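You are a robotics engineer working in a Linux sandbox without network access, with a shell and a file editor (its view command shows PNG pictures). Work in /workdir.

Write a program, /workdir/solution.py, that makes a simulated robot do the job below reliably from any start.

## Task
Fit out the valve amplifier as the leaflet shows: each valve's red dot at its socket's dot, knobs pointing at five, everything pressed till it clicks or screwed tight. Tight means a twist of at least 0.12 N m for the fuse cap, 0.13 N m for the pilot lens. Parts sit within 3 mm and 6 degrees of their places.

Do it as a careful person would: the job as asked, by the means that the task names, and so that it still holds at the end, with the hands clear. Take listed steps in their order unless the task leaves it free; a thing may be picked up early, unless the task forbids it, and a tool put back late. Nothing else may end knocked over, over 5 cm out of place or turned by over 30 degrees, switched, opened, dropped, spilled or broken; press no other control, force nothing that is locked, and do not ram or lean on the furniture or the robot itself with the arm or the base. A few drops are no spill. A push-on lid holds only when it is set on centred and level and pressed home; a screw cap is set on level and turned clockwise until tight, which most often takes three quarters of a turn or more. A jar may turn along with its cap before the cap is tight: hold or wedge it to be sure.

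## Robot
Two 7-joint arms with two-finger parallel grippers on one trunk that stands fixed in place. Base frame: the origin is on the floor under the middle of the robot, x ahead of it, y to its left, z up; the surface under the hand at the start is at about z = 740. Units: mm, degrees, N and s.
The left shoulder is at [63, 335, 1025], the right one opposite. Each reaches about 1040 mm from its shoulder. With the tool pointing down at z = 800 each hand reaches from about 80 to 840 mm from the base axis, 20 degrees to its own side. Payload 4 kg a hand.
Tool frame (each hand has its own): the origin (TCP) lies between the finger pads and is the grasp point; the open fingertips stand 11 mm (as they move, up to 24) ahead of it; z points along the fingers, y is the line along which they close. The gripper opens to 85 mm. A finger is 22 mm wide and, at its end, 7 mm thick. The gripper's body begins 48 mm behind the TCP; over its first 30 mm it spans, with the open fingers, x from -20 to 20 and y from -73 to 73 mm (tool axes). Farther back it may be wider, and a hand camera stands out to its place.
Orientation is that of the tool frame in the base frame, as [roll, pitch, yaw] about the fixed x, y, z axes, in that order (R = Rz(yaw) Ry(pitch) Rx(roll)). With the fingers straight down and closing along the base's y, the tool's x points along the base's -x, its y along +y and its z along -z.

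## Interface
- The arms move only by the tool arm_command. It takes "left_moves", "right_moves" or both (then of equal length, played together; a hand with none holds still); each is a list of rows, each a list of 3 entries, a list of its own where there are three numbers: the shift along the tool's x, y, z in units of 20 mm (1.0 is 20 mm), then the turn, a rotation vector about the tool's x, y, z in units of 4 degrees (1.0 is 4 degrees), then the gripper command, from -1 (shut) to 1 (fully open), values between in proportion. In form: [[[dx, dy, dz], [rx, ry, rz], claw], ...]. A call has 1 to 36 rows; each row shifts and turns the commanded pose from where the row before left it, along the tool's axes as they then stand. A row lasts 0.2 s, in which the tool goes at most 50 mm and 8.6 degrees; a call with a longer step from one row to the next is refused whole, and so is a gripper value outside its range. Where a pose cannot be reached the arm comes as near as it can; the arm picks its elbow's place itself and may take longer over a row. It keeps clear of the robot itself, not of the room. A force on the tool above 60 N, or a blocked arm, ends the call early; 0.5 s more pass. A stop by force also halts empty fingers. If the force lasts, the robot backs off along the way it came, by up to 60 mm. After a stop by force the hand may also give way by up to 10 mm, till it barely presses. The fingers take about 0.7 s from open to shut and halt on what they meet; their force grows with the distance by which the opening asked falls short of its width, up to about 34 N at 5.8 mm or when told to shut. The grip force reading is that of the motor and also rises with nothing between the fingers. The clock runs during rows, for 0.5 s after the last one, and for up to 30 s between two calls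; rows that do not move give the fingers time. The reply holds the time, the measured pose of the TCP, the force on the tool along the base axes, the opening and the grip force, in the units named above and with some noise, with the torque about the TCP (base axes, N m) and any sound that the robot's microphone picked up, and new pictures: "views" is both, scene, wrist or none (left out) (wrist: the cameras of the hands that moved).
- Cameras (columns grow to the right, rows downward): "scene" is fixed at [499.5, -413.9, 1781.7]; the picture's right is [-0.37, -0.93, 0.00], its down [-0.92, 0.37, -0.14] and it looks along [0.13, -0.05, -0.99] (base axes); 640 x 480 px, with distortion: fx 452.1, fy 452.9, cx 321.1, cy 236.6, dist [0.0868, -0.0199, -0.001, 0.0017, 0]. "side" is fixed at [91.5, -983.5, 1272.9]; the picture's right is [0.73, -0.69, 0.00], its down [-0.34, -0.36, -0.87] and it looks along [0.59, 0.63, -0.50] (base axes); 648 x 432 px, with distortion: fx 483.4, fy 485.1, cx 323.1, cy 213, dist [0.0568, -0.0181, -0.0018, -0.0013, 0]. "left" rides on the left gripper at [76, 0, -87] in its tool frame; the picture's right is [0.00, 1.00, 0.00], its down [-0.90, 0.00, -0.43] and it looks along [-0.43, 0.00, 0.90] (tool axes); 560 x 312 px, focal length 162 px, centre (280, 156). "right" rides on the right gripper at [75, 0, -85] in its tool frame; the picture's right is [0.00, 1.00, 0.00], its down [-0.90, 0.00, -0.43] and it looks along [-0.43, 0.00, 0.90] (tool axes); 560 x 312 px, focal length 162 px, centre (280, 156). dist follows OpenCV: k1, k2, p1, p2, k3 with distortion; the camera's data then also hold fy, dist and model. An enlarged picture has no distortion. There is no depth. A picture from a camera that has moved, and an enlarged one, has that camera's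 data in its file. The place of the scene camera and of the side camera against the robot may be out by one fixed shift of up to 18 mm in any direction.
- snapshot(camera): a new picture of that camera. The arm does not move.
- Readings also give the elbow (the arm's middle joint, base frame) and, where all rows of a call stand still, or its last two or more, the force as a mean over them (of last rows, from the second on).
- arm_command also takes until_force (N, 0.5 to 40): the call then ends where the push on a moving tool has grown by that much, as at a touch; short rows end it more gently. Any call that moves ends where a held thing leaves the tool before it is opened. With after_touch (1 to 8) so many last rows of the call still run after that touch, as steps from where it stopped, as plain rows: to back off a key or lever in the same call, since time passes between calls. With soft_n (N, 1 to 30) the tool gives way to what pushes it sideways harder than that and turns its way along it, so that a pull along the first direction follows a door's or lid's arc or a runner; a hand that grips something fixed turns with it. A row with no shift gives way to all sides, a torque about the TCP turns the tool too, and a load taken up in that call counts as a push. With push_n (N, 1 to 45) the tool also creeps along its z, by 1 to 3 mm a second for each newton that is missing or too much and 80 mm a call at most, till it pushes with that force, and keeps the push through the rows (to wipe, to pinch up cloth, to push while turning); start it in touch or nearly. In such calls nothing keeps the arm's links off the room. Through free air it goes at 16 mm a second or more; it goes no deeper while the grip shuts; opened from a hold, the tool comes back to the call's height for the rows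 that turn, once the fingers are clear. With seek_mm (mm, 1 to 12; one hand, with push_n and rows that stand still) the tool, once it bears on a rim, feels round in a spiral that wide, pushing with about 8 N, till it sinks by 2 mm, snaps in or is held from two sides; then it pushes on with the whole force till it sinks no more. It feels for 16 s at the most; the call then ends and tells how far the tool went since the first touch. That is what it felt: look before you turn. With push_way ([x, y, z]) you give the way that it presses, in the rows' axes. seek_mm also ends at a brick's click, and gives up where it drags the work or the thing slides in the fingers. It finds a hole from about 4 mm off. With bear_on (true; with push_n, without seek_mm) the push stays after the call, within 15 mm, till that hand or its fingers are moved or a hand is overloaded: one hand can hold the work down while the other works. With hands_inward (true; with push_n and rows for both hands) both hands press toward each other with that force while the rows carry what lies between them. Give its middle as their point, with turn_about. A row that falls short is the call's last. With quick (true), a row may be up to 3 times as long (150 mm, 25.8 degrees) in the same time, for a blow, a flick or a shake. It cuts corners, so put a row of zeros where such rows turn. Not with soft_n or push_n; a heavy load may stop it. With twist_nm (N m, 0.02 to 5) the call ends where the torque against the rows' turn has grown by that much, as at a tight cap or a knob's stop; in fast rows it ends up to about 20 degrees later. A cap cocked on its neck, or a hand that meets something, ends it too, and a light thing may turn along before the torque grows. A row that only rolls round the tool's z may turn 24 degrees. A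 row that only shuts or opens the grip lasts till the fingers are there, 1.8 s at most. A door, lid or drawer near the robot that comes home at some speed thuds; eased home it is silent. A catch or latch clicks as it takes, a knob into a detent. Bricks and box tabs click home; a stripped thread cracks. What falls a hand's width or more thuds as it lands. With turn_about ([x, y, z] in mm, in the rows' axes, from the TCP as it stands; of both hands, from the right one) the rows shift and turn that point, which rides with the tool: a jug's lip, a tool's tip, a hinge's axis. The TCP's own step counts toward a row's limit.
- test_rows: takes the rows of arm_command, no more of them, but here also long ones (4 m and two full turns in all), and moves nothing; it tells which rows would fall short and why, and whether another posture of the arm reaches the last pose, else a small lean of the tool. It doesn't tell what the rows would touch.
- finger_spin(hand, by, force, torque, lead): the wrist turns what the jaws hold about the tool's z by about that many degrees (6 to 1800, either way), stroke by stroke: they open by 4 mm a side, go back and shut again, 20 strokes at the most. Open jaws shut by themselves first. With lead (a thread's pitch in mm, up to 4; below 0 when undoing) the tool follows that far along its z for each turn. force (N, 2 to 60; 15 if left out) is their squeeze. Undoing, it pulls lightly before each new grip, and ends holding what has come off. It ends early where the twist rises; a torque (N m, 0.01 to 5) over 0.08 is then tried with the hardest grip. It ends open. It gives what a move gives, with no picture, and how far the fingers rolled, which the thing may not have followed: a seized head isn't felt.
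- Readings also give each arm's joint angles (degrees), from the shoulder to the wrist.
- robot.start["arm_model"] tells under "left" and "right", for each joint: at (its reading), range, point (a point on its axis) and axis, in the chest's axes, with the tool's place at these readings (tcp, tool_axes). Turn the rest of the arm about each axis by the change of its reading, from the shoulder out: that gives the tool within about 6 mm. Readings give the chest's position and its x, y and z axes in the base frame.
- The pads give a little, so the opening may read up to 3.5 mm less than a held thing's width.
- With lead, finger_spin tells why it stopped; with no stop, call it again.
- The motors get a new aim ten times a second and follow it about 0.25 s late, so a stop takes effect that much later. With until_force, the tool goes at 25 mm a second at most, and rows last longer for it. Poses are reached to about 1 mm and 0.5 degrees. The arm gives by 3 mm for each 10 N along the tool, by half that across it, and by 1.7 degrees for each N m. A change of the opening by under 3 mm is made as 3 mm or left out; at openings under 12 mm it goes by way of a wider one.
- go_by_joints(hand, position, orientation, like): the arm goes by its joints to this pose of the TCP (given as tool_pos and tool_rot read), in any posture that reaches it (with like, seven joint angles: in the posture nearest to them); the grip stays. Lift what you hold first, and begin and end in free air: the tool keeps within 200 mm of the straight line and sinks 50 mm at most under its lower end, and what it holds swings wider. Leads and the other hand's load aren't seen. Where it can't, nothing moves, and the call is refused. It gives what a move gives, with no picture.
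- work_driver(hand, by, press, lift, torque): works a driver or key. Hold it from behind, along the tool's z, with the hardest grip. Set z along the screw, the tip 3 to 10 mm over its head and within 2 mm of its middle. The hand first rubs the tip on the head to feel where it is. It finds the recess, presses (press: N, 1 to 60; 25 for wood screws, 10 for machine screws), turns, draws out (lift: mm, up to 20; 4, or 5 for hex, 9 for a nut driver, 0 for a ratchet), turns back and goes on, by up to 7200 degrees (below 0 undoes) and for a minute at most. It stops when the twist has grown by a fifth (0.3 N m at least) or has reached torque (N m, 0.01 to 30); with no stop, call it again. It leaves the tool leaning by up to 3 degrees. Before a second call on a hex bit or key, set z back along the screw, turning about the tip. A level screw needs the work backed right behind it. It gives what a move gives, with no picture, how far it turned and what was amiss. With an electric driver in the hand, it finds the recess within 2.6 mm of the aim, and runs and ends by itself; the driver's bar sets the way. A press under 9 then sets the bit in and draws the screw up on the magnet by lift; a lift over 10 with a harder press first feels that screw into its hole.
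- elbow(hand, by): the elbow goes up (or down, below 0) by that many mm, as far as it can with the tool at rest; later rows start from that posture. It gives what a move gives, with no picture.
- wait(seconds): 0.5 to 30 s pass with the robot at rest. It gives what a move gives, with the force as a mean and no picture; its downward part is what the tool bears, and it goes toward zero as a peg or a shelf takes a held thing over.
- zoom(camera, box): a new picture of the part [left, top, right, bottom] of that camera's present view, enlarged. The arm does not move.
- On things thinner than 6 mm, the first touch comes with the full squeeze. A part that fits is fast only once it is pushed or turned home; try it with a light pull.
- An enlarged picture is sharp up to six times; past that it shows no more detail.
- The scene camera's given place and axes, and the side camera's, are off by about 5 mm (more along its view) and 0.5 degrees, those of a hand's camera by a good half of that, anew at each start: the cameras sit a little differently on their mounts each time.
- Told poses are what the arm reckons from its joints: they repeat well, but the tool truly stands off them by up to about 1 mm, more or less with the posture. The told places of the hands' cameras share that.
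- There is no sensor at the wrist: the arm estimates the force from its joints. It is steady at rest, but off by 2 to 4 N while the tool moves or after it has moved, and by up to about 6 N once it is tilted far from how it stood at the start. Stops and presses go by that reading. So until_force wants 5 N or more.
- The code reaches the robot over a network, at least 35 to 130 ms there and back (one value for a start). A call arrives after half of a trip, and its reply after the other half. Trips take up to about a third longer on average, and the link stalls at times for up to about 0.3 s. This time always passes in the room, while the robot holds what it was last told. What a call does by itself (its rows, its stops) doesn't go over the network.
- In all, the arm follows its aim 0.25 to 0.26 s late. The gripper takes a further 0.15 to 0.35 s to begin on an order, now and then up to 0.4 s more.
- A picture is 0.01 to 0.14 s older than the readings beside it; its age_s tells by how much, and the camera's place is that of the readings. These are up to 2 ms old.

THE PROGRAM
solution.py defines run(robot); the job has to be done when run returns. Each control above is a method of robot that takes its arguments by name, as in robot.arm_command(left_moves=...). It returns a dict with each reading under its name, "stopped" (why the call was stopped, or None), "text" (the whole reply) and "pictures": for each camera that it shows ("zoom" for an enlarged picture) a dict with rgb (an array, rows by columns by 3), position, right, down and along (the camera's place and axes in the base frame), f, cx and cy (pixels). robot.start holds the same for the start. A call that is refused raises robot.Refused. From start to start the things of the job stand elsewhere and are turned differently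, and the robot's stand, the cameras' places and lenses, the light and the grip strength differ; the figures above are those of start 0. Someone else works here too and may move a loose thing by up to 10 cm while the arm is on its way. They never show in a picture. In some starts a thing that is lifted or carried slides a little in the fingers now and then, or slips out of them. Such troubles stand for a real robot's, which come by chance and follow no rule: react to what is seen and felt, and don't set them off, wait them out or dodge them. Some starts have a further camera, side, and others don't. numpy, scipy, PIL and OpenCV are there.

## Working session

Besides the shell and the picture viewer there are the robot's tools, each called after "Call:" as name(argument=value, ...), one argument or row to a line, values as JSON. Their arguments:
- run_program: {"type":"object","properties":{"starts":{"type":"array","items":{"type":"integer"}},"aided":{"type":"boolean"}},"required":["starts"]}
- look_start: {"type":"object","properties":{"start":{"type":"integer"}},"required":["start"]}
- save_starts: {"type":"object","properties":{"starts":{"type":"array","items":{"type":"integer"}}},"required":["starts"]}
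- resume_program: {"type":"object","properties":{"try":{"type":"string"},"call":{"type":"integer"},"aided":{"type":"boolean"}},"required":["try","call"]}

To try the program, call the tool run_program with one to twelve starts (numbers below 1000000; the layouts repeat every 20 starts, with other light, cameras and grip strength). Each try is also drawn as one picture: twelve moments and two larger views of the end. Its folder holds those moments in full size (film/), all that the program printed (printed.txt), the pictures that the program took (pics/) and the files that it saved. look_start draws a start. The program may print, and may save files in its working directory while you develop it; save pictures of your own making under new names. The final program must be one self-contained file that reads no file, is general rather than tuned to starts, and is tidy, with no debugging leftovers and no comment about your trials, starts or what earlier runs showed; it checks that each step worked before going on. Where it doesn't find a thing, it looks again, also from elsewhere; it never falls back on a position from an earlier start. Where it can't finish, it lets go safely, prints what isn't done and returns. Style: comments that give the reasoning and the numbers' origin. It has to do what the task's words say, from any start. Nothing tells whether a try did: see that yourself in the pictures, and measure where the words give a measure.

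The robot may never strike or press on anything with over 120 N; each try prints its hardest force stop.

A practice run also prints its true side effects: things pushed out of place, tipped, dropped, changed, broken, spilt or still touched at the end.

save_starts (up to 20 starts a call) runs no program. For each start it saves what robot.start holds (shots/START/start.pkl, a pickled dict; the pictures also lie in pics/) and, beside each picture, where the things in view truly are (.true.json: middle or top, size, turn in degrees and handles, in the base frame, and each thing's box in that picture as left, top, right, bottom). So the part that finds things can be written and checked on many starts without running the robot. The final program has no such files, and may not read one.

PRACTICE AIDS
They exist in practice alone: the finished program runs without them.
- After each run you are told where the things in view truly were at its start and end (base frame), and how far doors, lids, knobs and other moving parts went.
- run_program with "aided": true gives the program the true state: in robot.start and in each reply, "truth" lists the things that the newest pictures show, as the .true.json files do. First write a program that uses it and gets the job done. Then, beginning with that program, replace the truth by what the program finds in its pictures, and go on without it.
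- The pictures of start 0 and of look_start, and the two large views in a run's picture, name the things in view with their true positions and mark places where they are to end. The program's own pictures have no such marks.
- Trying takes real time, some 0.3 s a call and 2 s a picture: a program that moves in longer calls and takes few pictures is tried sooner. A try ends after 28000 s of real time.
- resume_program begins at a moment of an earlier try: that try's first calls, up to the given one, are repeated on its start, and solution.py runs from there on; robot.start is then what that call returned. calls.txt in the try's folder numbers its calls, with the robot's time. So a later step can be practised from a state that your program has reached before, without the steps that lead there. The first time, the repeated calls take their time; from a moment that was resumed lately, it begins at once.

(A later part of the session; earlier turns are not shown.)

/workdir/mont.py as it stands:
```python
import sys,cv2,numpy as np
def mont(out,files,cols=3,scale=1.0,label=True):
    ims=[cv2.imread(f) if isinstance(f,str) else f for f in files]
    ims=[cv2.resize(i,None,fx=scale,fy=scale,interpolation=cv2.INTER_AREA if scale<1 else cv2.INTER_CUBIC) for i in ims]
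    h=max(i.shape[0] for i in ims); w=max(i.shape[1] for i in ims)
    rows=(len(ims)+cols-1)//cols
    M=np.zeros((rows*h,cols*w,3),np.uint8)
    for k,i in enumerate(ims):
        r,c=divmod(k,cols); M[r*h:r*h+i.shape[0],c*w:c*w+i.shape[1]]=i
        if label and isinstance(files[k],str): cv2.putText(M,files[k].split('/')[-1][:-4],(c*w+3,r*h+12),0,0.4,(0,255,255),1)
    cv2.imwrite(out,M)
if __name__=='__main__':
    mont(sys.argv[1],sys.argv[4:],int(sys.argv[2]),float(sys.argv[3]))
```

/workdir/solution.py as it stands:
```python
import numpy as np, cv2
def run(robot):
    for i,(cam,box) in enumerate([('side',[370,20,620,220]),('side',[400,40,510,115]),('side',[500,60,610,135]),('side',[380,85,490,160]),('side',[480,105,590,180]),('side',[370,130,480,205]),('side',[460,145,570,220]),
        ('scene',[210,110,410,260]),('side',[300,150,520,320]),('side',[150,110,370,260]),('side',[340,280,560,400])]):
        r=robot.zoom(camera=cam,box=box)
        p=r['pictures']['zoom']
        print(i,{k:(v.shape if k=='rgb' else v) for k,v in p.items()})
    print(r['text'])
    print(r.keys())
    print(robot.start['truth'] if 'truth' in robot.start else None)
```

View /workdir/v/a.png

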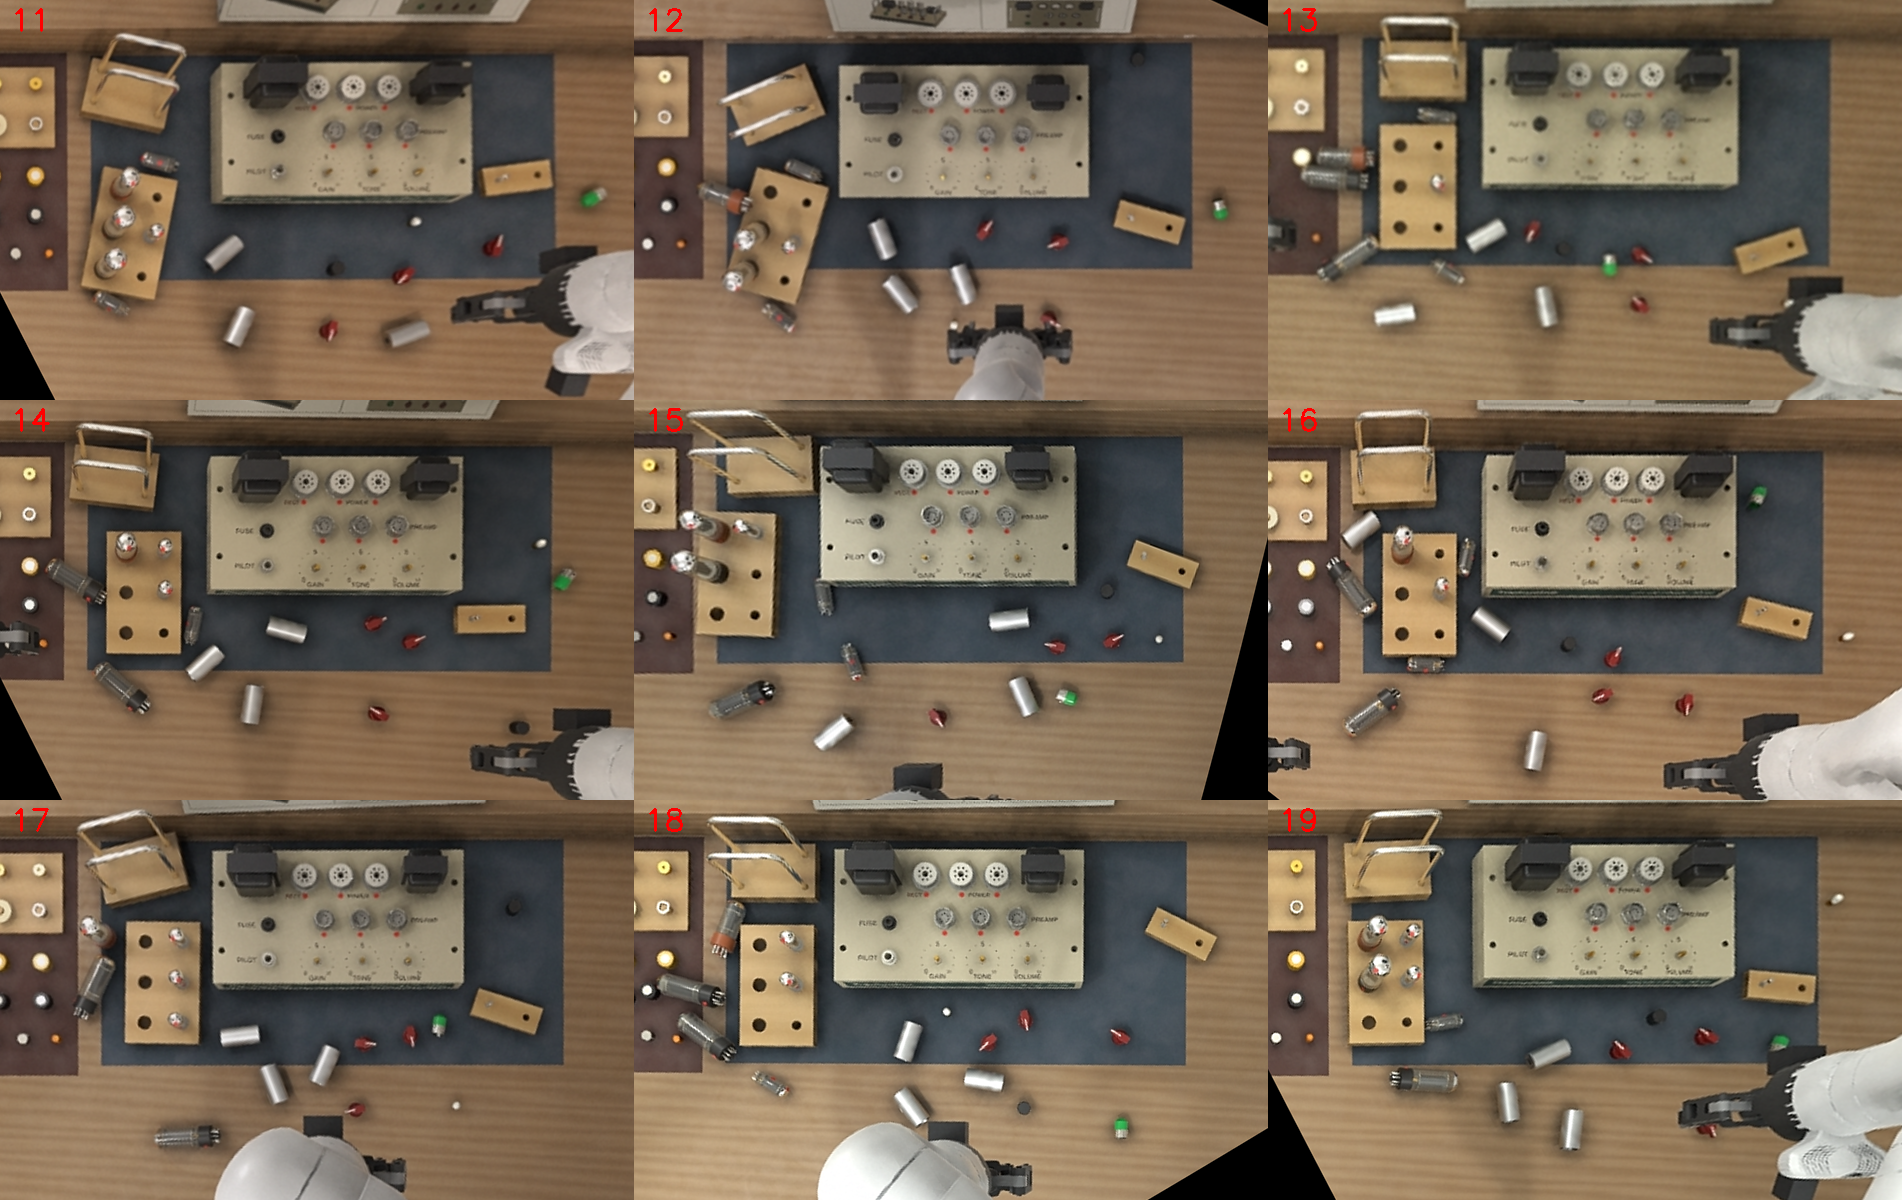

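```bash
cd /workdir; mkdir -p exp; cat > exp/lib.py <<'E'
import numpy as np, cv2, time, os, pickle
from scipy.spatial.transform import Rotation as Rot
np.set_printoptions(precision=2,suppress=True,linewidth=200)
def A(*a): return np.array(a,float)
def unit(v): return v/np.linalg.norm(v)
def rv(axis,deg): return Rot.from_rotvec(unit(np.asarray(axis,float))*np.radians(deg)).as_matrix()
DOWN=np.diag([-1.,1,-1])
def ori(yaw=0,lean=0,side=0):
    # yaw 0: camera on the robot's side; lean>0: fingers point outward along yaw
    return rv([0,0,1],yaw)@rv([0,1,0],-lean)@rv([1,0,0],side)@DOWN
def project(p,P):
    d=np.asarray(P,float)-p['position']; x=d@p['right']; y=d@p['down']; z=d@p['along']
    x=x/z;y=y/z
    if 'dist' in p:
        k1,k2,p1,p2,k3=p['dist']; r2=x*x+y*y; k=1+k1*r2+k2*r2*r2+k3*r2**3
        x,y=x*k+2*p1*x*y+p2*(r2+2*x*x), y*k+p1*(r2+2*y*y)+2*p2*x*y
    return np.stack([p['f']*x+p['cx'],p.get('fy',p['f'])*y+p['cy']],-1)
LOG=[]
class Arm:
    def __init__(s,robot,hand='right'):
        s.robot=robot; s.hand=hand; s.upd(robot.start); s.g=float(np.clip(s.w/42.5-1,-1,1)); s.verbose=True
    def upd(s,r):
        h=s.hand
        s.r=r; s.p=np.array(r[h+'_tool_pos'],float); s.R=Rot.from_euler('xyz',r[h+'_tool_rot'],degrees=True).as_matrix()
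        s.F=np.array(r[h+'_force']); s.T=np.array(r[h+'_wrist_torque']); s.w=r[h+'_width']; s.q=np.array(r[h+'_joint angles']); s.ff=r[h+'_finger_force']
    def show(s,tag=''):
        extra=[l for l in s.r['text'].split('\n') if not l.startswith(('left_','right_','clock','chest'))]
        print(tag,'t%.1f'%s.r['clock'],'p',s.p,'z',s.R[:,2],'F',s.F,'T',s.T,'w',s.w,s.ff,'q',s.q.round(),s.r['stopped'],extra)
    def cmd(s,rows,**kw):
        kw.setdefault('views','none')
        r=s.robot.arm_command(**{s.hand+'_moves':rows},**kw); s.upd(r); return r
    def rows(s,way,step=40,turn=8):
        p,R=s.p,s.R; rows=[]
        for P,Q in way:
            P=np.asarray(P,float); w=Rot.from_matrix(R.T@Q).as_rotvec()
            n=int(max(1,np.ceil(np.linalg.norm(P-p)/step),np.ceil(np.degrees(np.linalg.norm(w))/turn)))
            for i in range(n):
                Ri=R@Rot.from_rotvec(w*i/n).as_matrix()
                rows.append([list(map(float,Ri.T@(P-p)/n/20)),list(map(float,np.degrees(w)/n/4)),s.g])
            p,R=P,Q
        return rows
    def go(s,P,Q=None,step=40,turn=8,w=None,**kw):
        if Q is None: Q=s.R
        if w is not None: s.g=float(np.clip(w/42.5-1,-1,1))
        while True:
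            rows=s.rows([(P,Q)],step,turn)
            r=s.cmd(rows[:36],**kw)
            if len(rows)<=36 or r['stopped']: return r
    def grip(s,w):
        s.g=float(np.clip(w/42.5-1,-1,1)); return s.cmd([[[0,0,0],[0,0,0],s.g]])
    def still(s,n,**kw): return s.cmd([[[0,0,0],[0,0,0],s.g]]*n,**kw)
    def cam(s):
        c=s.robot.start['pictures'].get(s.hand) if 'pictures' in s.robot.start else None
        return dict(position=s.p+s.R@A(75.7,0,-86),right=s.R@A(0,1,0),down=s.R@A(-.902,0,-.431),along=s.R@A(-.431,0,.902),f=162.,cx=280.,cy=156.)
    def zoom(s,P,k,tag=''):
        u,v=project(s.cam(),P); w,h=280/k,156/k
        u=np.clip(u,w,560-w); v=np.clip(v,h,312-h)
        r=s.robot.zoom(camera=s.hand,box=[float(u-w),float(v-h),float(u+w),float(v+h)])
        p=r['pictures']['zoom']; LOG.append(dict(p,tag=tag,tp=s.p.copy(),tR=s.R.copy(),w=s.w)); return p
    def look(s,P,dist,yaw=0,lean=-10,off=0):
        R=ori(yaw,lean); d=R@rv([0,1,0],off)@A(-.431,0,.902)
        return s.go(np.asarray(P,float)-d*dist-R@A(75.7,0,-86),R)
def fixed_zoom(robot,cam,P,k=6,start=None):
    c=(start or robot.start)['pictures'][cam]; H,W=c['rgb'].shape[:2]; u,v=project(c,P); w,h=W/2/k,H/2/k
    u=np.clip(u,w,W-w); v=np.clip(v,h,H-h)
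    return robot.zoom(camera=cam,box=[float(u-w),float(v-h),float(u+w),float(v+h)])['pictures']['zoom']
def dump(): pickle.dump(LOG,open('log.pkl','wb'))
E
cat > exp/e1.py <<'E'
def run(robot):
    t0=time.time(); print(os.getcwd(), os.listdir('.'))
    a=Arm(robot); a.show()
    print(robot.test_rows(right_moves=[[[-20,0,9],[0,0,0],1]])['text'])
    C=A(725,-490,785)
    for yaw,lean,d in [(0,0,330),(0,-15,260),(45,0,260),(-60,0,260),(-120,-10,300)]:
        t=time.time(); a.look(C,d,yaw,lean); a.show('look'); print('move',time.time()-t); t=time.time()
        a.zoom(C,2.5,'chassis'); print('zoom',time.time()-t)
    a.look(C,300,0,0)
    for P in [(790,-440,795),(790,-520,795),(730,-470,790),(730,-550,790),(670,-460,790),(670,-570,790),(700,-385,790)]:
        a.look(P,200,0,0); a.show('look'); a.zoom(P,6,'detail')
    r=robot.snapshot(camera='right'); r=robot.snapshot(camera='side')
    for P in [(659,-757,760),(451,-705,752),(519,-527,750),(535,-373,754),(522,-233,750),(488,-140,756),(657,-192,830),(657,-248,790)]:
        a.go(a.p+A(0,0,60)); a.look(P,220,0,-15); a.show('look'); a.zoom(P,6 if P[1]<-200 else 4,'part')
    print('total',time.time()-t0); dump()
E
cat > b.sh <<'E'
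#!/bin/bash
cat /workdir/exp/lib.py /workdir/exp/$1.py > /workdir/solution.py; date
E
chmod +x b.sh; ./b.sh e1
```

```text
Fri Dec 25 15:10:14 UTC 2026
```

Call:
run_program(
  starts=[0],
)

```text
start 0: the program ran to its end; ended at 49 s after 52 calls; force stops 0; side effects: none; picture: runs/004_start0/film.png
truly, at the start (base frame, mm): glass fuse middle [659.0, -757.0, 760.0], turned -74.0 degrees; pilot bulb middle [451.0, -705.0, 752.0], turned -8.0 degrees; guard rail middle [805.0, -179.0, 814.0], turned 0.0 degrees; guard rail middle [853.0, -179.0, 814.0], turned 0.0 degrees; rectifier valve middle [717.0, -192.0, 791.0], turned -65.0 degrees; power valve middle [657.0, -192.0, 798.0], turned -130.0 degrees; power valve middle [488.0, -140.0, 756.0], turned 52.0 degrees; preamp valve middle [717.0, -248.0, 782.0], turned -120.0 degrees; shield can middle [535.0, -373.0, 754.0], turned -19.0 degrees; preamp valve middle [657.0, -248.0, 782.0], turned -45.0 degrees; shield can middle [504.0, -288.0, 754.0], turned 133.0 degrees; preamp valve middle [522.0, -233.0, 750.0], turned 163.0 degrees; shield can middle [559.0, -447.0, 754.0], turned 109.0 degrees; pointer knob middle [519.0, -527.0, 750.0], turned 77.0 degrees; pointer knob middle [586.0, -546.0, 750.0], turned 45.0 degrees; pointer knob middle [466.0, -533.0, 750.0], turned -35.0 degrees
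truly, at the end (base frame, mm): glass fuse middle [659.0, -757.0, 760.0], turned -74.0 degrees; pilot bulb middle [451.0, -705.0, 752.0], turned -8.0 degrees; guard rail middle [805.0, -179.0, 814.0], turned 0.0 degrees; guard rail middle [853.0, -179.0, 814.0], turned 0.0 degrees; rectifier valve middle [717.0, -192.0, 791.0], turned -65.0 degrees; power valve middle [657.0, -192.0, 798.0], turned -130.0 degrees; power valve middle [488.0, -140.0, 756.0], turned 52.0 degrees; preamp valve middle [717.0, -248.0, 782.0], turned -120.0 degrees; shield can middle [535.0, -373.0, 754.0], turned -19.0 degrees; preamp valve middle [657.0, -248.0, 782.0], turned -45.0 degrees; shield can middle [504.0, -288.0, 754.0], turned 133.0 degrees; preamp valve middle [522.0, -233.0, 750.0], turned 163.0 degrees; shield can middle [559.0, -447.0, 754.0], turned 109.0 degrees; pointer knob middle [519.0, -527.0, 750.0], turned 77.0 degrees; pointer knob middle [586.0, -546.0, 750.0], turned 45.0 degrees; pointer knob middle [466.0, -533.0, 750.0], turned -35.0 degrees
  69.   80.   51.  -67.   96. -130.] None ["right joints allow a turn about the tool's z of: [40.0, -320.0]"]
look t23.9 p [ 690.6 -385.9  884. ] z [-0.   -0.01 -1.  ] F [-0.1  1.   0.2] T [-0.39 -0.12  0.17] w 85.1 0.1 q [  20.   69.   81.   56.  -67.   95. -145.] None ["right joints allow a turn about the tool's z of: [30.0, -360.0]"]
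look t28.6 p [ 675.8 -598.7  902.5] z [-0.14 -0.   -0.99] F [0.7 1.5 0.6] T [-0.43 -0.04  0.04] w 85.1 0.1 q [ -20.   74.   79.    2.  -75.  113. -156.] None ['right hand out of reach, approached as far as the arm can: row 6 (row 6: joint 4 at its end (1 is at the shoulder); short by 10.0 mm and 1.0 degrees)', "right joints allow a turn about the tool's z of: [20.0, -330.0]"]
look t32.6 p [ 461.6 -704.5  865. ] z [-0.26 -0.   -0.97] F [ 1.3  1.4 -0.3] T [-0.27  0.12  0.14] w 85.1 0.1 q [  -9.   73.   87.   66.  -58.   98. -103.] None ["right joints allow a turn about the tool's z of: [70.0, -340.0]"]
look t35.8 p [ 530.  -526.1  863.7] z [-0.26 -0.   -0.97] F [-0.5  1.2 -0.1] T [-0.36 -0.3   0.2 ] w 85.1 0.2 q [  13.   72.   89.   73.  -60.  101. -117.] None ["right joints allow a turn about the tool's z of: [60.0, -360.0]"]
look t38.7 p [ 545.  -373.1  867.1] z [-0.26 -0.   -0.97] F [ 0.8  0.7 -0.1] T [-0.34 -0.09  0.05] w 85.1 0.1 q [  30.   68.   84.   78.  -56.   99. -133.] None ["right joints allow a turn about the tool's z of: [50.0, -360.0]"]
look t41.3 p [ 531.8 -233.1  862.6] z [-0.27 -0.   -0.96] F [ 0.6  0.5 -0.2] T [-0.24  0.08  0.12] w 85.1 0.1 q [  44.   66.   80.   79.  -56.   99. -148.] None ["right joints allow a turn about the tool's z of: [30.0, -360.0]"]
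look t43.7 p [ 498.6 -140.6  869.5] z [-0.26 -0.   -0.97] F [ 1.1  0.9 -0.7] T [-0.14  0.03  0.09] w 85.1 0.1 q [  55.   65.   81.   81.  -58.  100. -157.] None ["right joints allow a turn about the tool's z of: [20.0, -360.0]"]
look t46.8 p [ 645.2 -186.9  940.5] z [-0.26  0.   -0.97] F [ 0.5  0.  -0.3] T [-0.18 -0.09 -0.05] w 85.1 0.1 q [  26.   68.   75.   30.  -65.  117. -176.] None ['right hand out of reach, approached as far as the arm can: row 5 (row 5: joint 6, 7 at its end (1 is at the shoulder); short by 23.0 mm and 0.0 degrees)', "right joints allow a turn about the tool's z of: [0.0, -360.0]"]
look t49.0 p [ 667.4 -248.2  904.4] z [-0.25  0.   -0.97] F [ 1.9  1.5 -0.8] T [-0.3   0.22  0.26] w 85.1 0.1 q [  20.   70.   73.   30.  -64.  114. -170.] None ["right joints allow a turn about the tool's z of: [0.0, -350.0]"]
total 19.251572370529175
```

```bash
cd /workdir; R=$(ls -d runs/* | tail -1); cat $R/printed.txt | cut -c1-330; ls $R $R/pics | head -30
```

```text
/workdir/runs/004_start0 ['.link', 'solution.py', 'printed.txt', 'pics']
 t0.0 p [ 383.8 -543.6 1063.1] z [ 0.  0. -1.] F [0. 0. 0.] T [0. 0. 0.] w 85.1 0.0 q [  -9.   11.   30.   92.   -6.   78. -140.] None []
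right hand would fall short: row 1 (row 1: joint 4 at its end (1 is at the shoulder); short by 48.0 mm and 0.0 degrees; no clear posture reaches the last pose from here; it does with the tool turned by [0.0, -30.0, 0.0] degrees about the base axes)
look t2.5 p [ 658.  -490.1  997.2] z [-0. -0. -1.] F [-0.5  0.2 -0.8] T [-0.35 -0.22  0.14] w 85.1 0.0 q [  -6.   47.   26.   45.  -19.   90. -156.] None ["right joints allow a turn about the tool's z of: [20.0, -360.0]"]
move 0.4831876754760742
zoom 0.38912367820739746
look t4.2 p [ 693.2 -490.7  967. ] z [-0.13 -0.   -0.99] F [ 0.2  1.4 -0.5] T [-0.28 -0.18 -0.03] w 85.1 0.1 q [ -13.   69.   24.    3.  -21.  116. -165.] None ['right hand out of reach, approached as far as the arm can: row 2 (row 2: joint 4, 6 at its end (1 is at the shoulder); short by 15.0 mm and 2.0 degrees)', "right joints
move 0.4001948833465576
zoom 0.31343579292297363
look t6.3 p [ 698.8 -515.6  933.7] z [ 0.  0. -1.] F [ 0.4  1.3 -0.1] T [-0.39 -0.08  0.  ] w 85.1 0.1 q [ -11.   57.   19.   37.  -16.   88. -113.] None ["right joints allow a turn about the tool's z of: [70.0, -300.0]"]
move 0.4338977336883545
zoom 0.39527392387390137
look t10.1 p [ 705.4 -473.4  933.9] z [-0. -0. -1.] F [ 0.5  0.4 -0.5] T [-0.13 -0.07  0.08] w 85.1 0.1 q [   6.   71.   94.   40.  -80.  107. -175.] None ['right hand out of reach, approached as far as the arm can: row 11 (row 11: joint 7 at its end (1 is at the shoulder); short by 3.0 mm and 7.0 degrees)', "right joints allow 
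move 0.8868212699890137
zoom 0.3341712951660156
look t11.1 p [ 704.2 -474.3  933.8] z [ 0. -0. -1.] F [ 0.8  0.6 -0.2] T [-0.22 -0.01 -0.14] w 85.1 0.2 q [   6.   73.  101.   40.  -87.  110. -175.] None ['right hand out of reach, approached as far as the arm can: row 1 (row 1: joint 7 at its end (1 is at the shoulder); short by 4.0 mm and 7.0 degrees)', "right joints allow a 
move 0.23920965194702148
zoom 0.27367520332336426
look t14.6 p [ 761.5 -448.6  900.6] z [-0. -0. -1.] F [-0.5  1.4  1.1] T [-0.59 -0.14  0.19] w 85.1 0.1 q [  -8.   74.   77.    3.  -76.  105. -170.] None ['right hand out of reach, approached as far as the arm can: row 4 (row 4: joint 4 at its end (1 is at the shoulder); short by 23.0 mm and 0.0 degrees)', "right joints allow a
look t16.1 p [ 761.9 -456.4  899.5] z [ 0. -0. -1.] F [ 0.3  1.7 -0.3] T [-0.52 -0.08  0.21] w 85.1 0.1 q [  -9.   74.   77.    2.  -76.  105. -170.] None ['right hand out of reach, approached as far as the arm can: row 1 (row 1: joint 4 at its end (1 is at the shoulder); short by 30.0 mm and 0.0 degrees)', "right joints allow a
look t17.9 p [ 719.3 -469.7  884.8] z [ 0. -0. -1.] F [0.2 1.5 0.1] T [-0.39 -0.02  0.17] w 85.1 0.0 q [   6.   71.   79.   41.  -69.   97. -146.] None ["right joints allow a turn about the tool's z of: [30.0, -330.0]"]
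look t19.3 p [ 719.  -549.1  883.9] z [-0.  0. -1.] F [-0.7  2.1 -0.2] T [-0.41 -0.26  0.04] w 85.1 0.0 q [  -6.   72.   76.   28.  -69.  100. -147.] None ["right joints allow a turn about the tool's z of: [30.0, -320.0]"]
look t20.7 p [ 660.1 -461.6  884.5] z [ 0.01 -0.01 -1.  ] F [ 1.   0.8 -0.5] T [-0.49  0.07  0.18] w 85.1 0.1 q [  16.   68.   82.   63.  -67.   93. -134.] None ["right joints allow a turn about the tool's z of: [40.0, -360.0]"]
look t22.1 p [ 659.3 -568.3  883.4] z [-0.01  0.01 -1.  ] F [0.8 2.3 0.1] T [-0.44  0.04  0.01] w 85.1 0.1 q [   1.   69.   80.   51.  -67.   96. -130.] None ["right joints allow a turn about the tool's z of: [40.0, -320.0]"]
look t23.9 p [ 690.6 -385.9  884. ] z [-0.   -0.01 -1.  ] F [-0.1  1.   0.2] T [-0.39 -0.12  0.17] w 85.1 0.1 q [  20.   69.   81.   56.  -67.   95. -145.] None ["right joints allow a turn about the tool's z of: [30.0, -360.0]"]
look t28.6 p [ 675.8 -598.7  902.5] z [-0.14 -0.   -0.99] F [0.7 1.5 0.6] T [-0.43 -0.04  0.04] w 85.1 0.1 q [ -20.   74.   79.    2.  -75.  113. -156.] None ['right hand out of reach, approached as far as the arm can: row 6 (row 6: joint 4 at its end (1 is at the shoulder); short by 10.0 mm and 1.0 degrees)', "right joints allo
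look t32.6 p [ 461.6 -704.5  865. ] z [-0.26 -0.   -0.97] F [ 1.3  1.4 -0.3] T [-0.27  0.12  0.14] w 85.1 0.1 q [  -9.   73.   87.   66.  -58.   98. -103.] None ["right joints allow a turn about the tool's z of: [70.0, -340.0]"]
look t35.8 p [ 530.  -526.1  863.7] z [-0.26 -0.   -0.97] F [-0.5  1.2 -0.1] T [-0.36 -0.3   0.2 ] w 85.1 0.2 q [  13.   72.   89.   73.  -60.  101. -117.] None ["right joints allow a turn about the tool's z of: [60.0, -360.0]"]
look t38.7 p [ 545.  -373.1  867.1] z [-0.26 -0.   -0.97] F [ 0.8  0.7 -0.1] T [-0.34 -0.09  0.05] w 85.1 0.1 q [  30.   68.   84.   78.  -56.   99. -133.] None ["right joints allow a turn about the tool's z of: [50.0, -360.0]"]
look t41.3 p [ 531.8 -233.1  862.6] z [-0.27 -0.   -0.96] F [ 0.6  0.5 -0.2] T [-0.24  0.08  0.12] w 85.1 0.1 q [  44.   66.   80.   79.  -56.   99. -148.] None ["right joints allow a turn about the tool's z of: [30.0, -360.0]"]
look t43.7 p [ 498.6 -140.6  869.5] z [-0.26 -0.   -0.97] F [ 1.1  0.9 -0.7] T [-0.14  0.03  0.09] w 85.1 0.1 q [  55.   65.   81.   81.  -58.  100. -157.] None ["right joints allow a turn about the tool's z of: [20.0, -360.0]"]
look t46.8 p [ 645.2 -186.9  940.5] z [-0.26  0.   -0.97] F [ 0.5  0.  -0.3] T [-0.18 -0.09 -0.05] w 85.1 0.1 q [  26.   68.   75.   30.  -65.  117. -176.] None ['right hand out of reach, approached as far as the arm can: row 5 (row 5: joint 6, 7 at its end (1 is at the shoulder); short by 23.0 mm and 0.0 degrees)', "right joint
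look t49.0 p [ 667.4 -248.2  904.4] z [-0.25  0.   -0.97] F [ 1.9  1.5 -0.8] T [-0.3   0.22  0.26] w 85.1 0.1 q [  20.   70.   73.   30.  -64.  114. -170.] None ["right joints allow a turn about the tool's z of: [0.0, -350.0]"]
total 19.251572370529175
runs/004_start0:
calls.txt
film
film.png
log.pkl
pics
printed.txt
solution.py

runs/004_start0/pics:
000_left.json
000_left.png
000_right.json
000_right.png
000_scene.json
000_scene.png
000_side.json
000_side.png
003_zoom.json
003_zoom.png
005_zoom.json
005_zoom.png
008_zoom.json
008_zoom.png
010_zoom.json
010_zoom.png
012_zoom.json
012_zoom.png
016_zoom.json
016_zoom.png
```

```bash
cd /workdir; R=runs/004_start0; python3 mont.py v/a.png 3 1.15 $(ls $R/pics/*zoom*.png | sed -n '1p;3p;6,12p');  python3 mont.py v/b.png 3 1.15 $(ls $R/pics/*zoom*.png | sed -n '13,20p') $(ls $R/pics/*right.png | tail -1)
```

```text
(no output)
```

View /workdir/v/a.png

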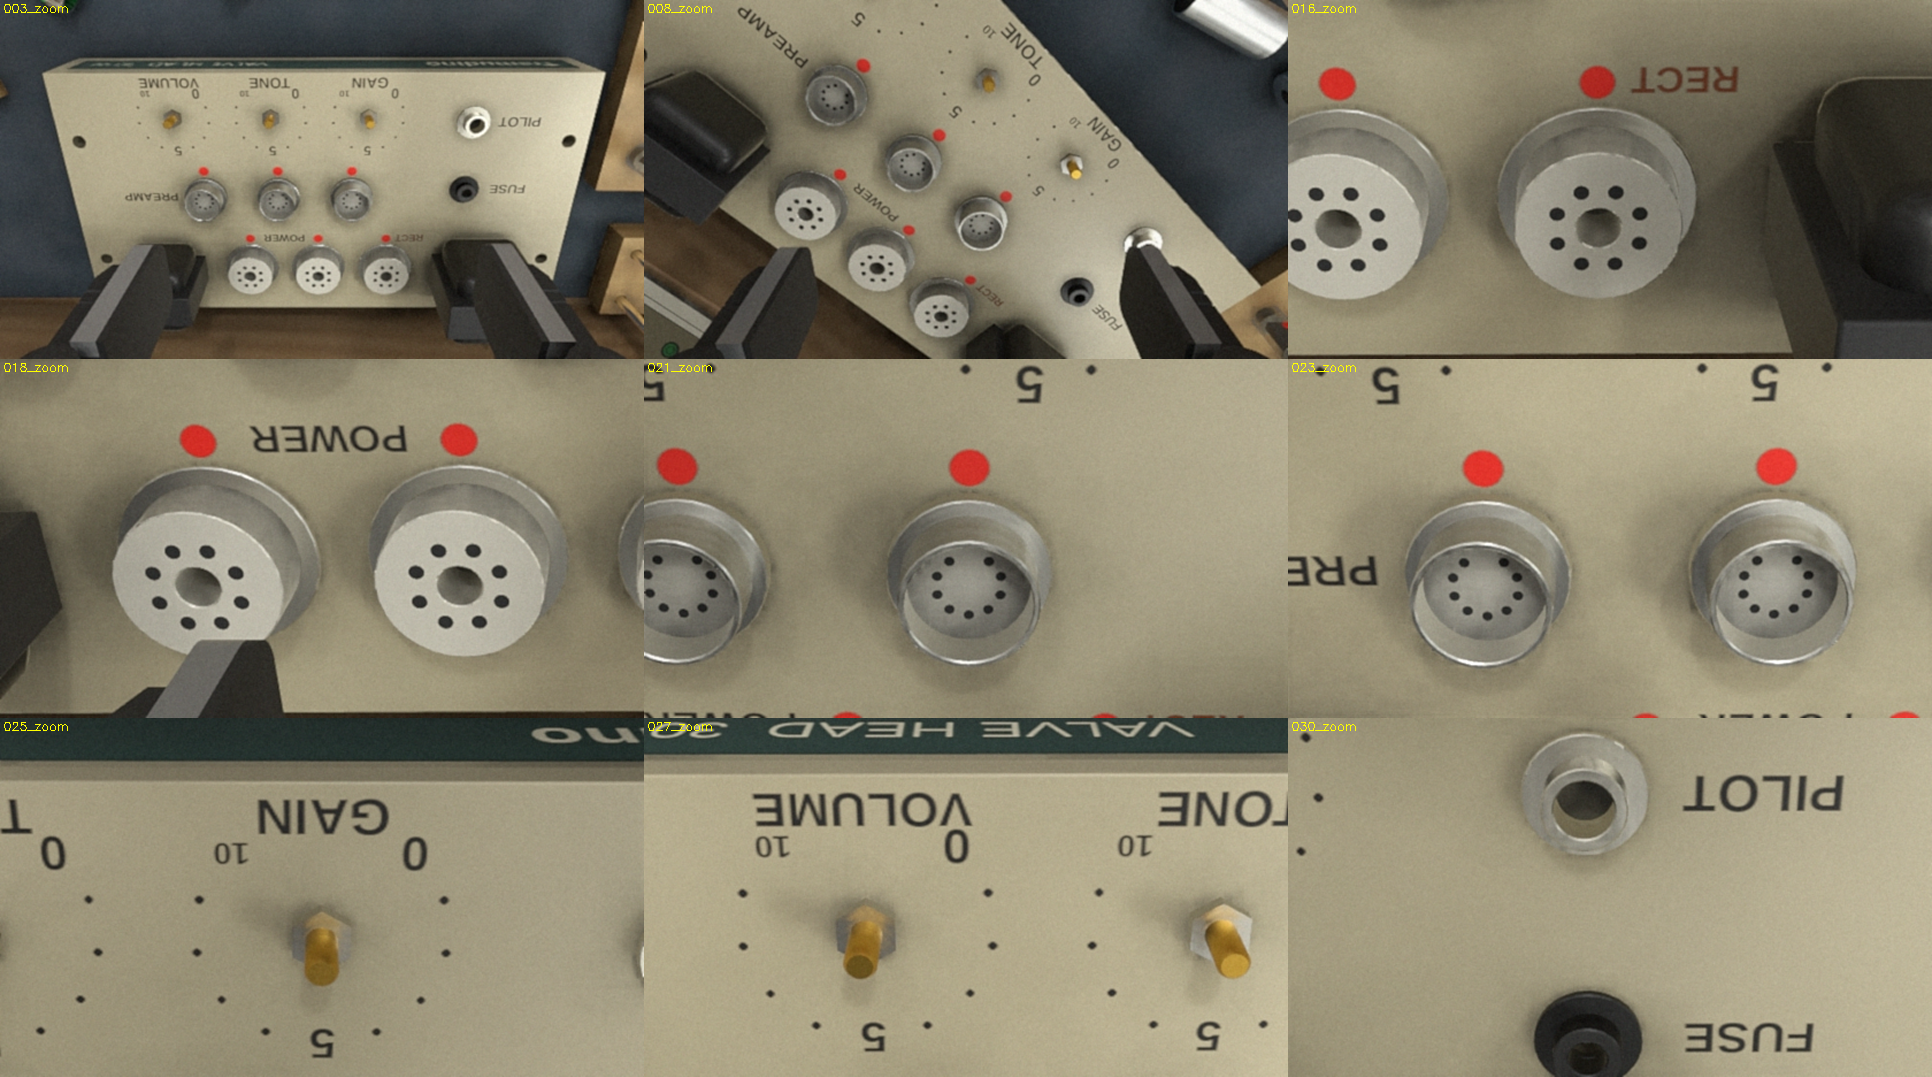

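View /workdir/v/b.png

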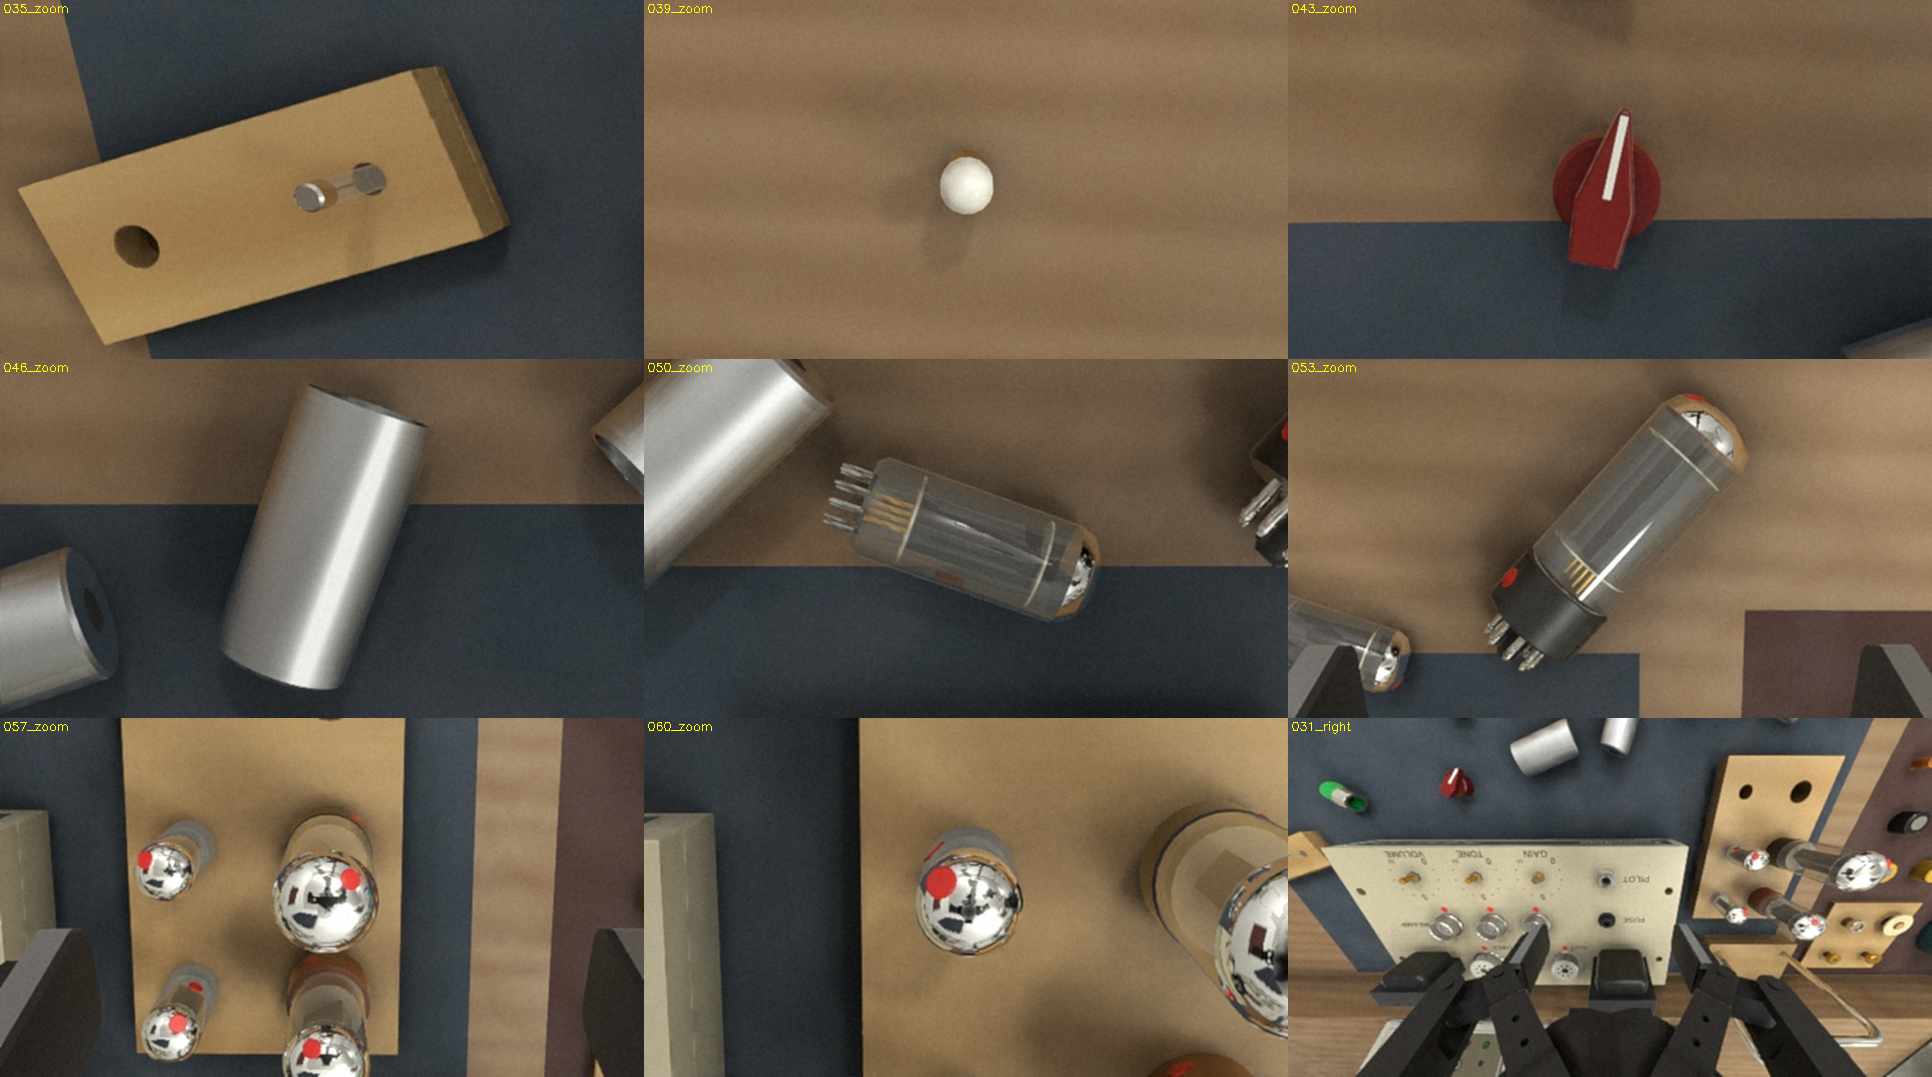

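```bash
cd /workdir
python3 - <<'E'
import re
s=open('exp/lib.py').read()
s=s.replace("LOG=[]",'''SH=A(60,-330,1025)
def st(twist,lean=0,way=0):
    return rv([np.sin(np.radians(way)),-np.cos(np.radians(way)),0],lean)@rv([0,0,1],twist)@DOWN
def split(R):
    z=R[:,2]; ax=np.cross([0,0,-1.],z); n=np.linalg.norm(ax); sw=ax/n*np.arctan2(n,-z[2]) if n>1e-9 else np.zeros(3)
    M=Rot.from_rotvec(-sw).as_matrix()@R@DOWN
    return sw,np.degrees(np.arctan2(M[1,0],M[0,0]))
def azim(p,R):
    w=p-309.5*R[:,2]-SH; return np.degrees(np.arctan2(w[1],w[0]))
def wrap(a,mid=0): return (a-mid+180)%360-180+mid
LOG=[]''')
s=s.replace('''            P=np.asarray(P,float); w=Rot.from_matrix(R.T@Q).as_rotvec()
            n=int(max(1,np.ceil(np.linalg.norm(P-p)/step),np.ceil(np.degrees(np.linalg.norm(w))/turn)))
            for i in range(n):
                Ri=R@Rot.from_rotvec(w*i/n).as_matrix()
                rows.append([list(map(float,Ri.T@(P-p)/n/20)),list(map(float,np.degrees(w)/n/4)),s.g])
            p,R=P,Q
''','''            P=np.asarray(P,float); s0,t0=split(R); s1,t1=split(Q)
            t0=wrap(t0,azim(p,R)+s.q[6]+160) if t is None else t
            t1=wrap(t1,t0) if abs(wrap(t1-t0))<25 else wrap(t1,azim(P,Q)+160)
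            ang=np.hypot(np.degrees(np.linalg.norm(s1-s0)),t1-t0)*1.0
            n=int(max(1,np.ceil(np.linalg.norm(P-p)/step),np.ceil(ang/turn)))
            while True:
                Rs=[Rot.from_rotvec(s0+(s1-s0)*i/n).as_matrix()@rv([0,0,1],t0+(t1-t0)*i/n)@DOWN for i in range(n+1)]
                ws=[np.degrees(Rot.from_matrix(Rs[i].T@Rs[i+1]).as_rotvec()) for i in range(n)]
                if max(np.linalg.norm(w) for w in ws)<=8.4: break
                n+=1
            for i in range(n):
                rows.append([list(map(float,Rs[i].T@(P-p)/n/20)),list(map(float,ws[i]/4)),s.g])
            p,R,t=P,Q,t1
''').replace("p,R=s.p,s.R; rows=[]","p,R=s.p,s.R; rows=[]; t=None")
s=s.replace('''    def look(s,P,dist,yaw=0,lean=-10,off=0):
        R=ori(yaw,lean); d''','''    def look(s,P,dist,R,off=0):
        d''')
s=s.replace("print(tag,'t%.1f'","say(tag,'t%.1f'").replace("l.startswith(('left_','right_','clock','chest'))","l.startswith(('left_','right_','clock','chest','right joints allow','left joints allow'))")
s=s.replace("def dump():","def say(*a):\n    print(*a,file=open('log.txt','a'))\ndef dump():")
open('exp/lib.py','w').write(s)
E
cat > exp/e2.py <<'E'
def run(robot):
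    a=Arm(robot); a.show()
    C=A(735,-490,785)
    a.go(A(550,-450,1030),st(20))
    for tw,lean,way,d in [(10,5,0,300),(50,10,0,300),(90,15,0,300),(130,15,0,300),(170,15,0,300),(170,45,0,300),(210,20,0,300),(260,15,0,300),(300,10,0,300),(170,30,60,280),(170,30,-60,280),(170,25,0,230)]:
        a.look(C,d,st(tw,lean,way)); a.still(1); a.show('look')
        a.zoom(C,2.2,'chassis')
        for P in [(790,-497,795),(730,-520,790),(675,-510,790),(700,-385,790),(735,-340,785),(735,-660,785)]:
            a.zoom(P,6,'detail')
    dump()
E
./b.sh e2
```

```text
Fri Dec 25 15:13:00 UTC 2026
```

Call:
run_program(
  starts=[0],
)

```text
start 0: the program ran to its end; ended at 52 s after 109 calls; force stops 0; side effects: none; picture: runs/005_start0/film.png
truly, at the start (base frame, mm): glass fuse middle [659.0, -757.0, 760.0], turned -74.0 degrees; pilot bulb middle [451.0, -705.0, 752.0], turned -8.0 degrees; guard rail middle [805.0, -179.0, 814.0], turned 0.0 degrees; guard rail middle [853.0, -179.0, 814.0], turned 0.0 degrees; rectifier valve middle [717.0, -192.0, 791.0], turned -65.0 degrees; power valve middle [657.0, -192.0, 798.0], turned -130.0 degrees; power valve middle [488.0, -140.0, 756.0], turned 52.0 degrees; preamp valve middle [717.0, -248.0, 782.0], turned -120.0 degrees; shield can middle [535.0, -373.0, 754.0], turned -19.0 degrees; preamp valve middle [657.0, -248.0, 782.0], turned -45.0 degrees; shield can middle [504.0, -288.0, 754.0], turned 133.0 degrees; preamp valve middle [522.0, -233.0, 750.0], turned 163.0 degrees; shield can middle [559.0, -447.0, 754.0], turned 109.0 degrees; pointer knob middle [519.0, -527.0, 750.0], turned 77.0 degrees; pointer knob middle [586.0, -546.0, 750.0], turned 45.0 degrees; pointer knob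 middle [466.0, -533.0, 750.0], turned -35.0 degrees
truly, at the end (base frame, mm): glass fuse middle [659.0, -757.0, 760.0], turned -74.0 degrees; pilot bulb middle [451.0, -705.0, 752.0], turned -8.0 degrees; guard rail middle [805.0, -179.0, 814.0], turned 0.0 degrees; guard rail middle [853.0, -179.0, 814.0], turned 0.0 degrees; rectifier valve middle [717.0, -192.0, 791.0], turned -65.0 degrees; power valve middle [657.0, -192.0, 798.0], turned -130.0 degrees; power valve middle [488.0, -140.0, 756.0], turned 52.0 degrees; preamp valve middle [717.0, -248.0, 782.0], turned -120.0 degrees; shield can middle [535.0, -373.0, 754.0], turned -19.0 degrees; preamp valve middle [657.0, -248.0, 782.0], turned -45.0 degrees; shield can middle [504.0, -288.0, 754.0], turned 133.0 degrees; preamp valve middle [522.0, -233.0, 750.0], turned 163.0 degrees; shield can middle [559.0, -447.0, 754.0], turned 109.0 degrees; pointer knob middle [519.0, -527.0, 750.0], turned 77.0 degrees; pointer knob middle [586.0, -546.0, 750.0], turned 45.0 degrees; pointer knob middle [466.0, -533.0, 750.0], turned -35.0 degrees
```

```bash
cd /workdir; R=$(ls -d runs/* | tail -1); cat $R/log.txt | cut -c1-330; python3 mont.py v/a.png 4 0.8 $(ls $R/pics/*zoom*.png | awk 'NR%7==1')
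```

```text
 t0.0 p [ 383.8 -543.6 1063.1] z [ 0.  0. -1.] F [0. 0. 0.] T [0. 0. 0.] w 85.1 0.0 q [  -9.   11.   30.   92.   -6.   78. -140.] None []
look t5.4 p [ 665.7 -500.2  965. ] z [ 0.09  0.01 -1.  ] F [0.  2.3 0. ] T [-0.7  -0.07 -0.02] w 85.1 0.1 q [  -7.   45.   23.   57.  -19.   77. -144.] None []
look t9.0 p [ 669.2 -530.6  961.2] z [ 0.17  0.   -0.99] F [0.1 1.8 0.4] T [-0.69 -0.02 -0.05] w 85.1 0.0 q [ -14.   43.   14.   60.  -14.   69. -103.] None []
look t12.7 p [ 687.2 -543.3  963.5] z [ 0.26 -0.   -0.97] F [0.2 1.9 0.1] T [-0.45 -0.15 -0.02] w 85.1 0.0 q [-20.  42.   2.  62.  -8.  62. -66.] None []
look t16.3 p [ 720.2 -531.4  972.5] z [ 0.26 -0.   -0.97] F [-0.3  0.6 -0.1] T [-0.43 -0.19  0.06] w 85.1 0.1 q [-21.  46.  -5.  52.  -1.  68. -32.] None []
look t20.1 p [ 738.7 -498.8  976.7] z [ 0.26  0.   -0.97] F [-0.4  0.5 -0.5] T [-0.26 -0.28 -0.06] w 85.1 0.1 q [-21.  48. -13.  49.   6.  69.   2.] None []
look t23.8 p [ 641.4 -499.6  952. ] z [ 0.71  0.   -0.71] F [0.7 1.1 0.1] T [-0.56 -0.13 -0.13] w 85.1 0.1 q [-51.  32. -36. 110.  -3.   2.  19.] None []
look t27.4 p [ 715.  -463.6  975.2] z [ 0.34  0.   -0.94] F [-1.7  2.1  0.2] T [-0.73 -0.23 -0.14] w 85.1 0.1 q [-26.  41. -23.  67.  14.  55.  34.] None []
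look t31.3 p [ 696.6 -436.7  965.4] z [ 0.26 -0.   -0.97] F [0.5 1.  0.5] T [-0.53  0.01  0.08] w 85.1 0.0 q [-27.  43. -33.  67.  24.  61.  75.] None []
look t35.0 p [ 676.5 -444.2  962. ] z [ 0.17  0.01 -0.99] F [0.9 1.7 0. ] T [-0.43  0.04 -0.06] w 85.1 0.1 q [-31.  47. -43.  63.  31.  71. 112.] None []
look t41.4 p [ 736.7 -571.6  937.8] z [ 0.25  0.43 -0.87] F [ 1.4  1.7 -1.1] T [-0.36 -0.15 -0.04] w 85.1 0.0 q [-35.  71. -27.  14.  -4.  95.  15.] None []
look t47.0 p [ 735.6 -422.1  943.6] z [ 0.25 -0.43 -0.86] F [-0.5  0.8  0.5] T [-0.52 -0.08  0.13] w 85.1 0.1 q [  4.  46.   1.  64.  31.  60. -27.] None []
look t50.5 p [ 704.8 -494.6  905.1] z [ 0.42  0.   -0.91] F [0.9 1.9 0.5] T [-0.62  0.05 -0.15] w 85.1 0.1 q [-30.  42. -21.  80.  12.  36.  -1.] None []
```

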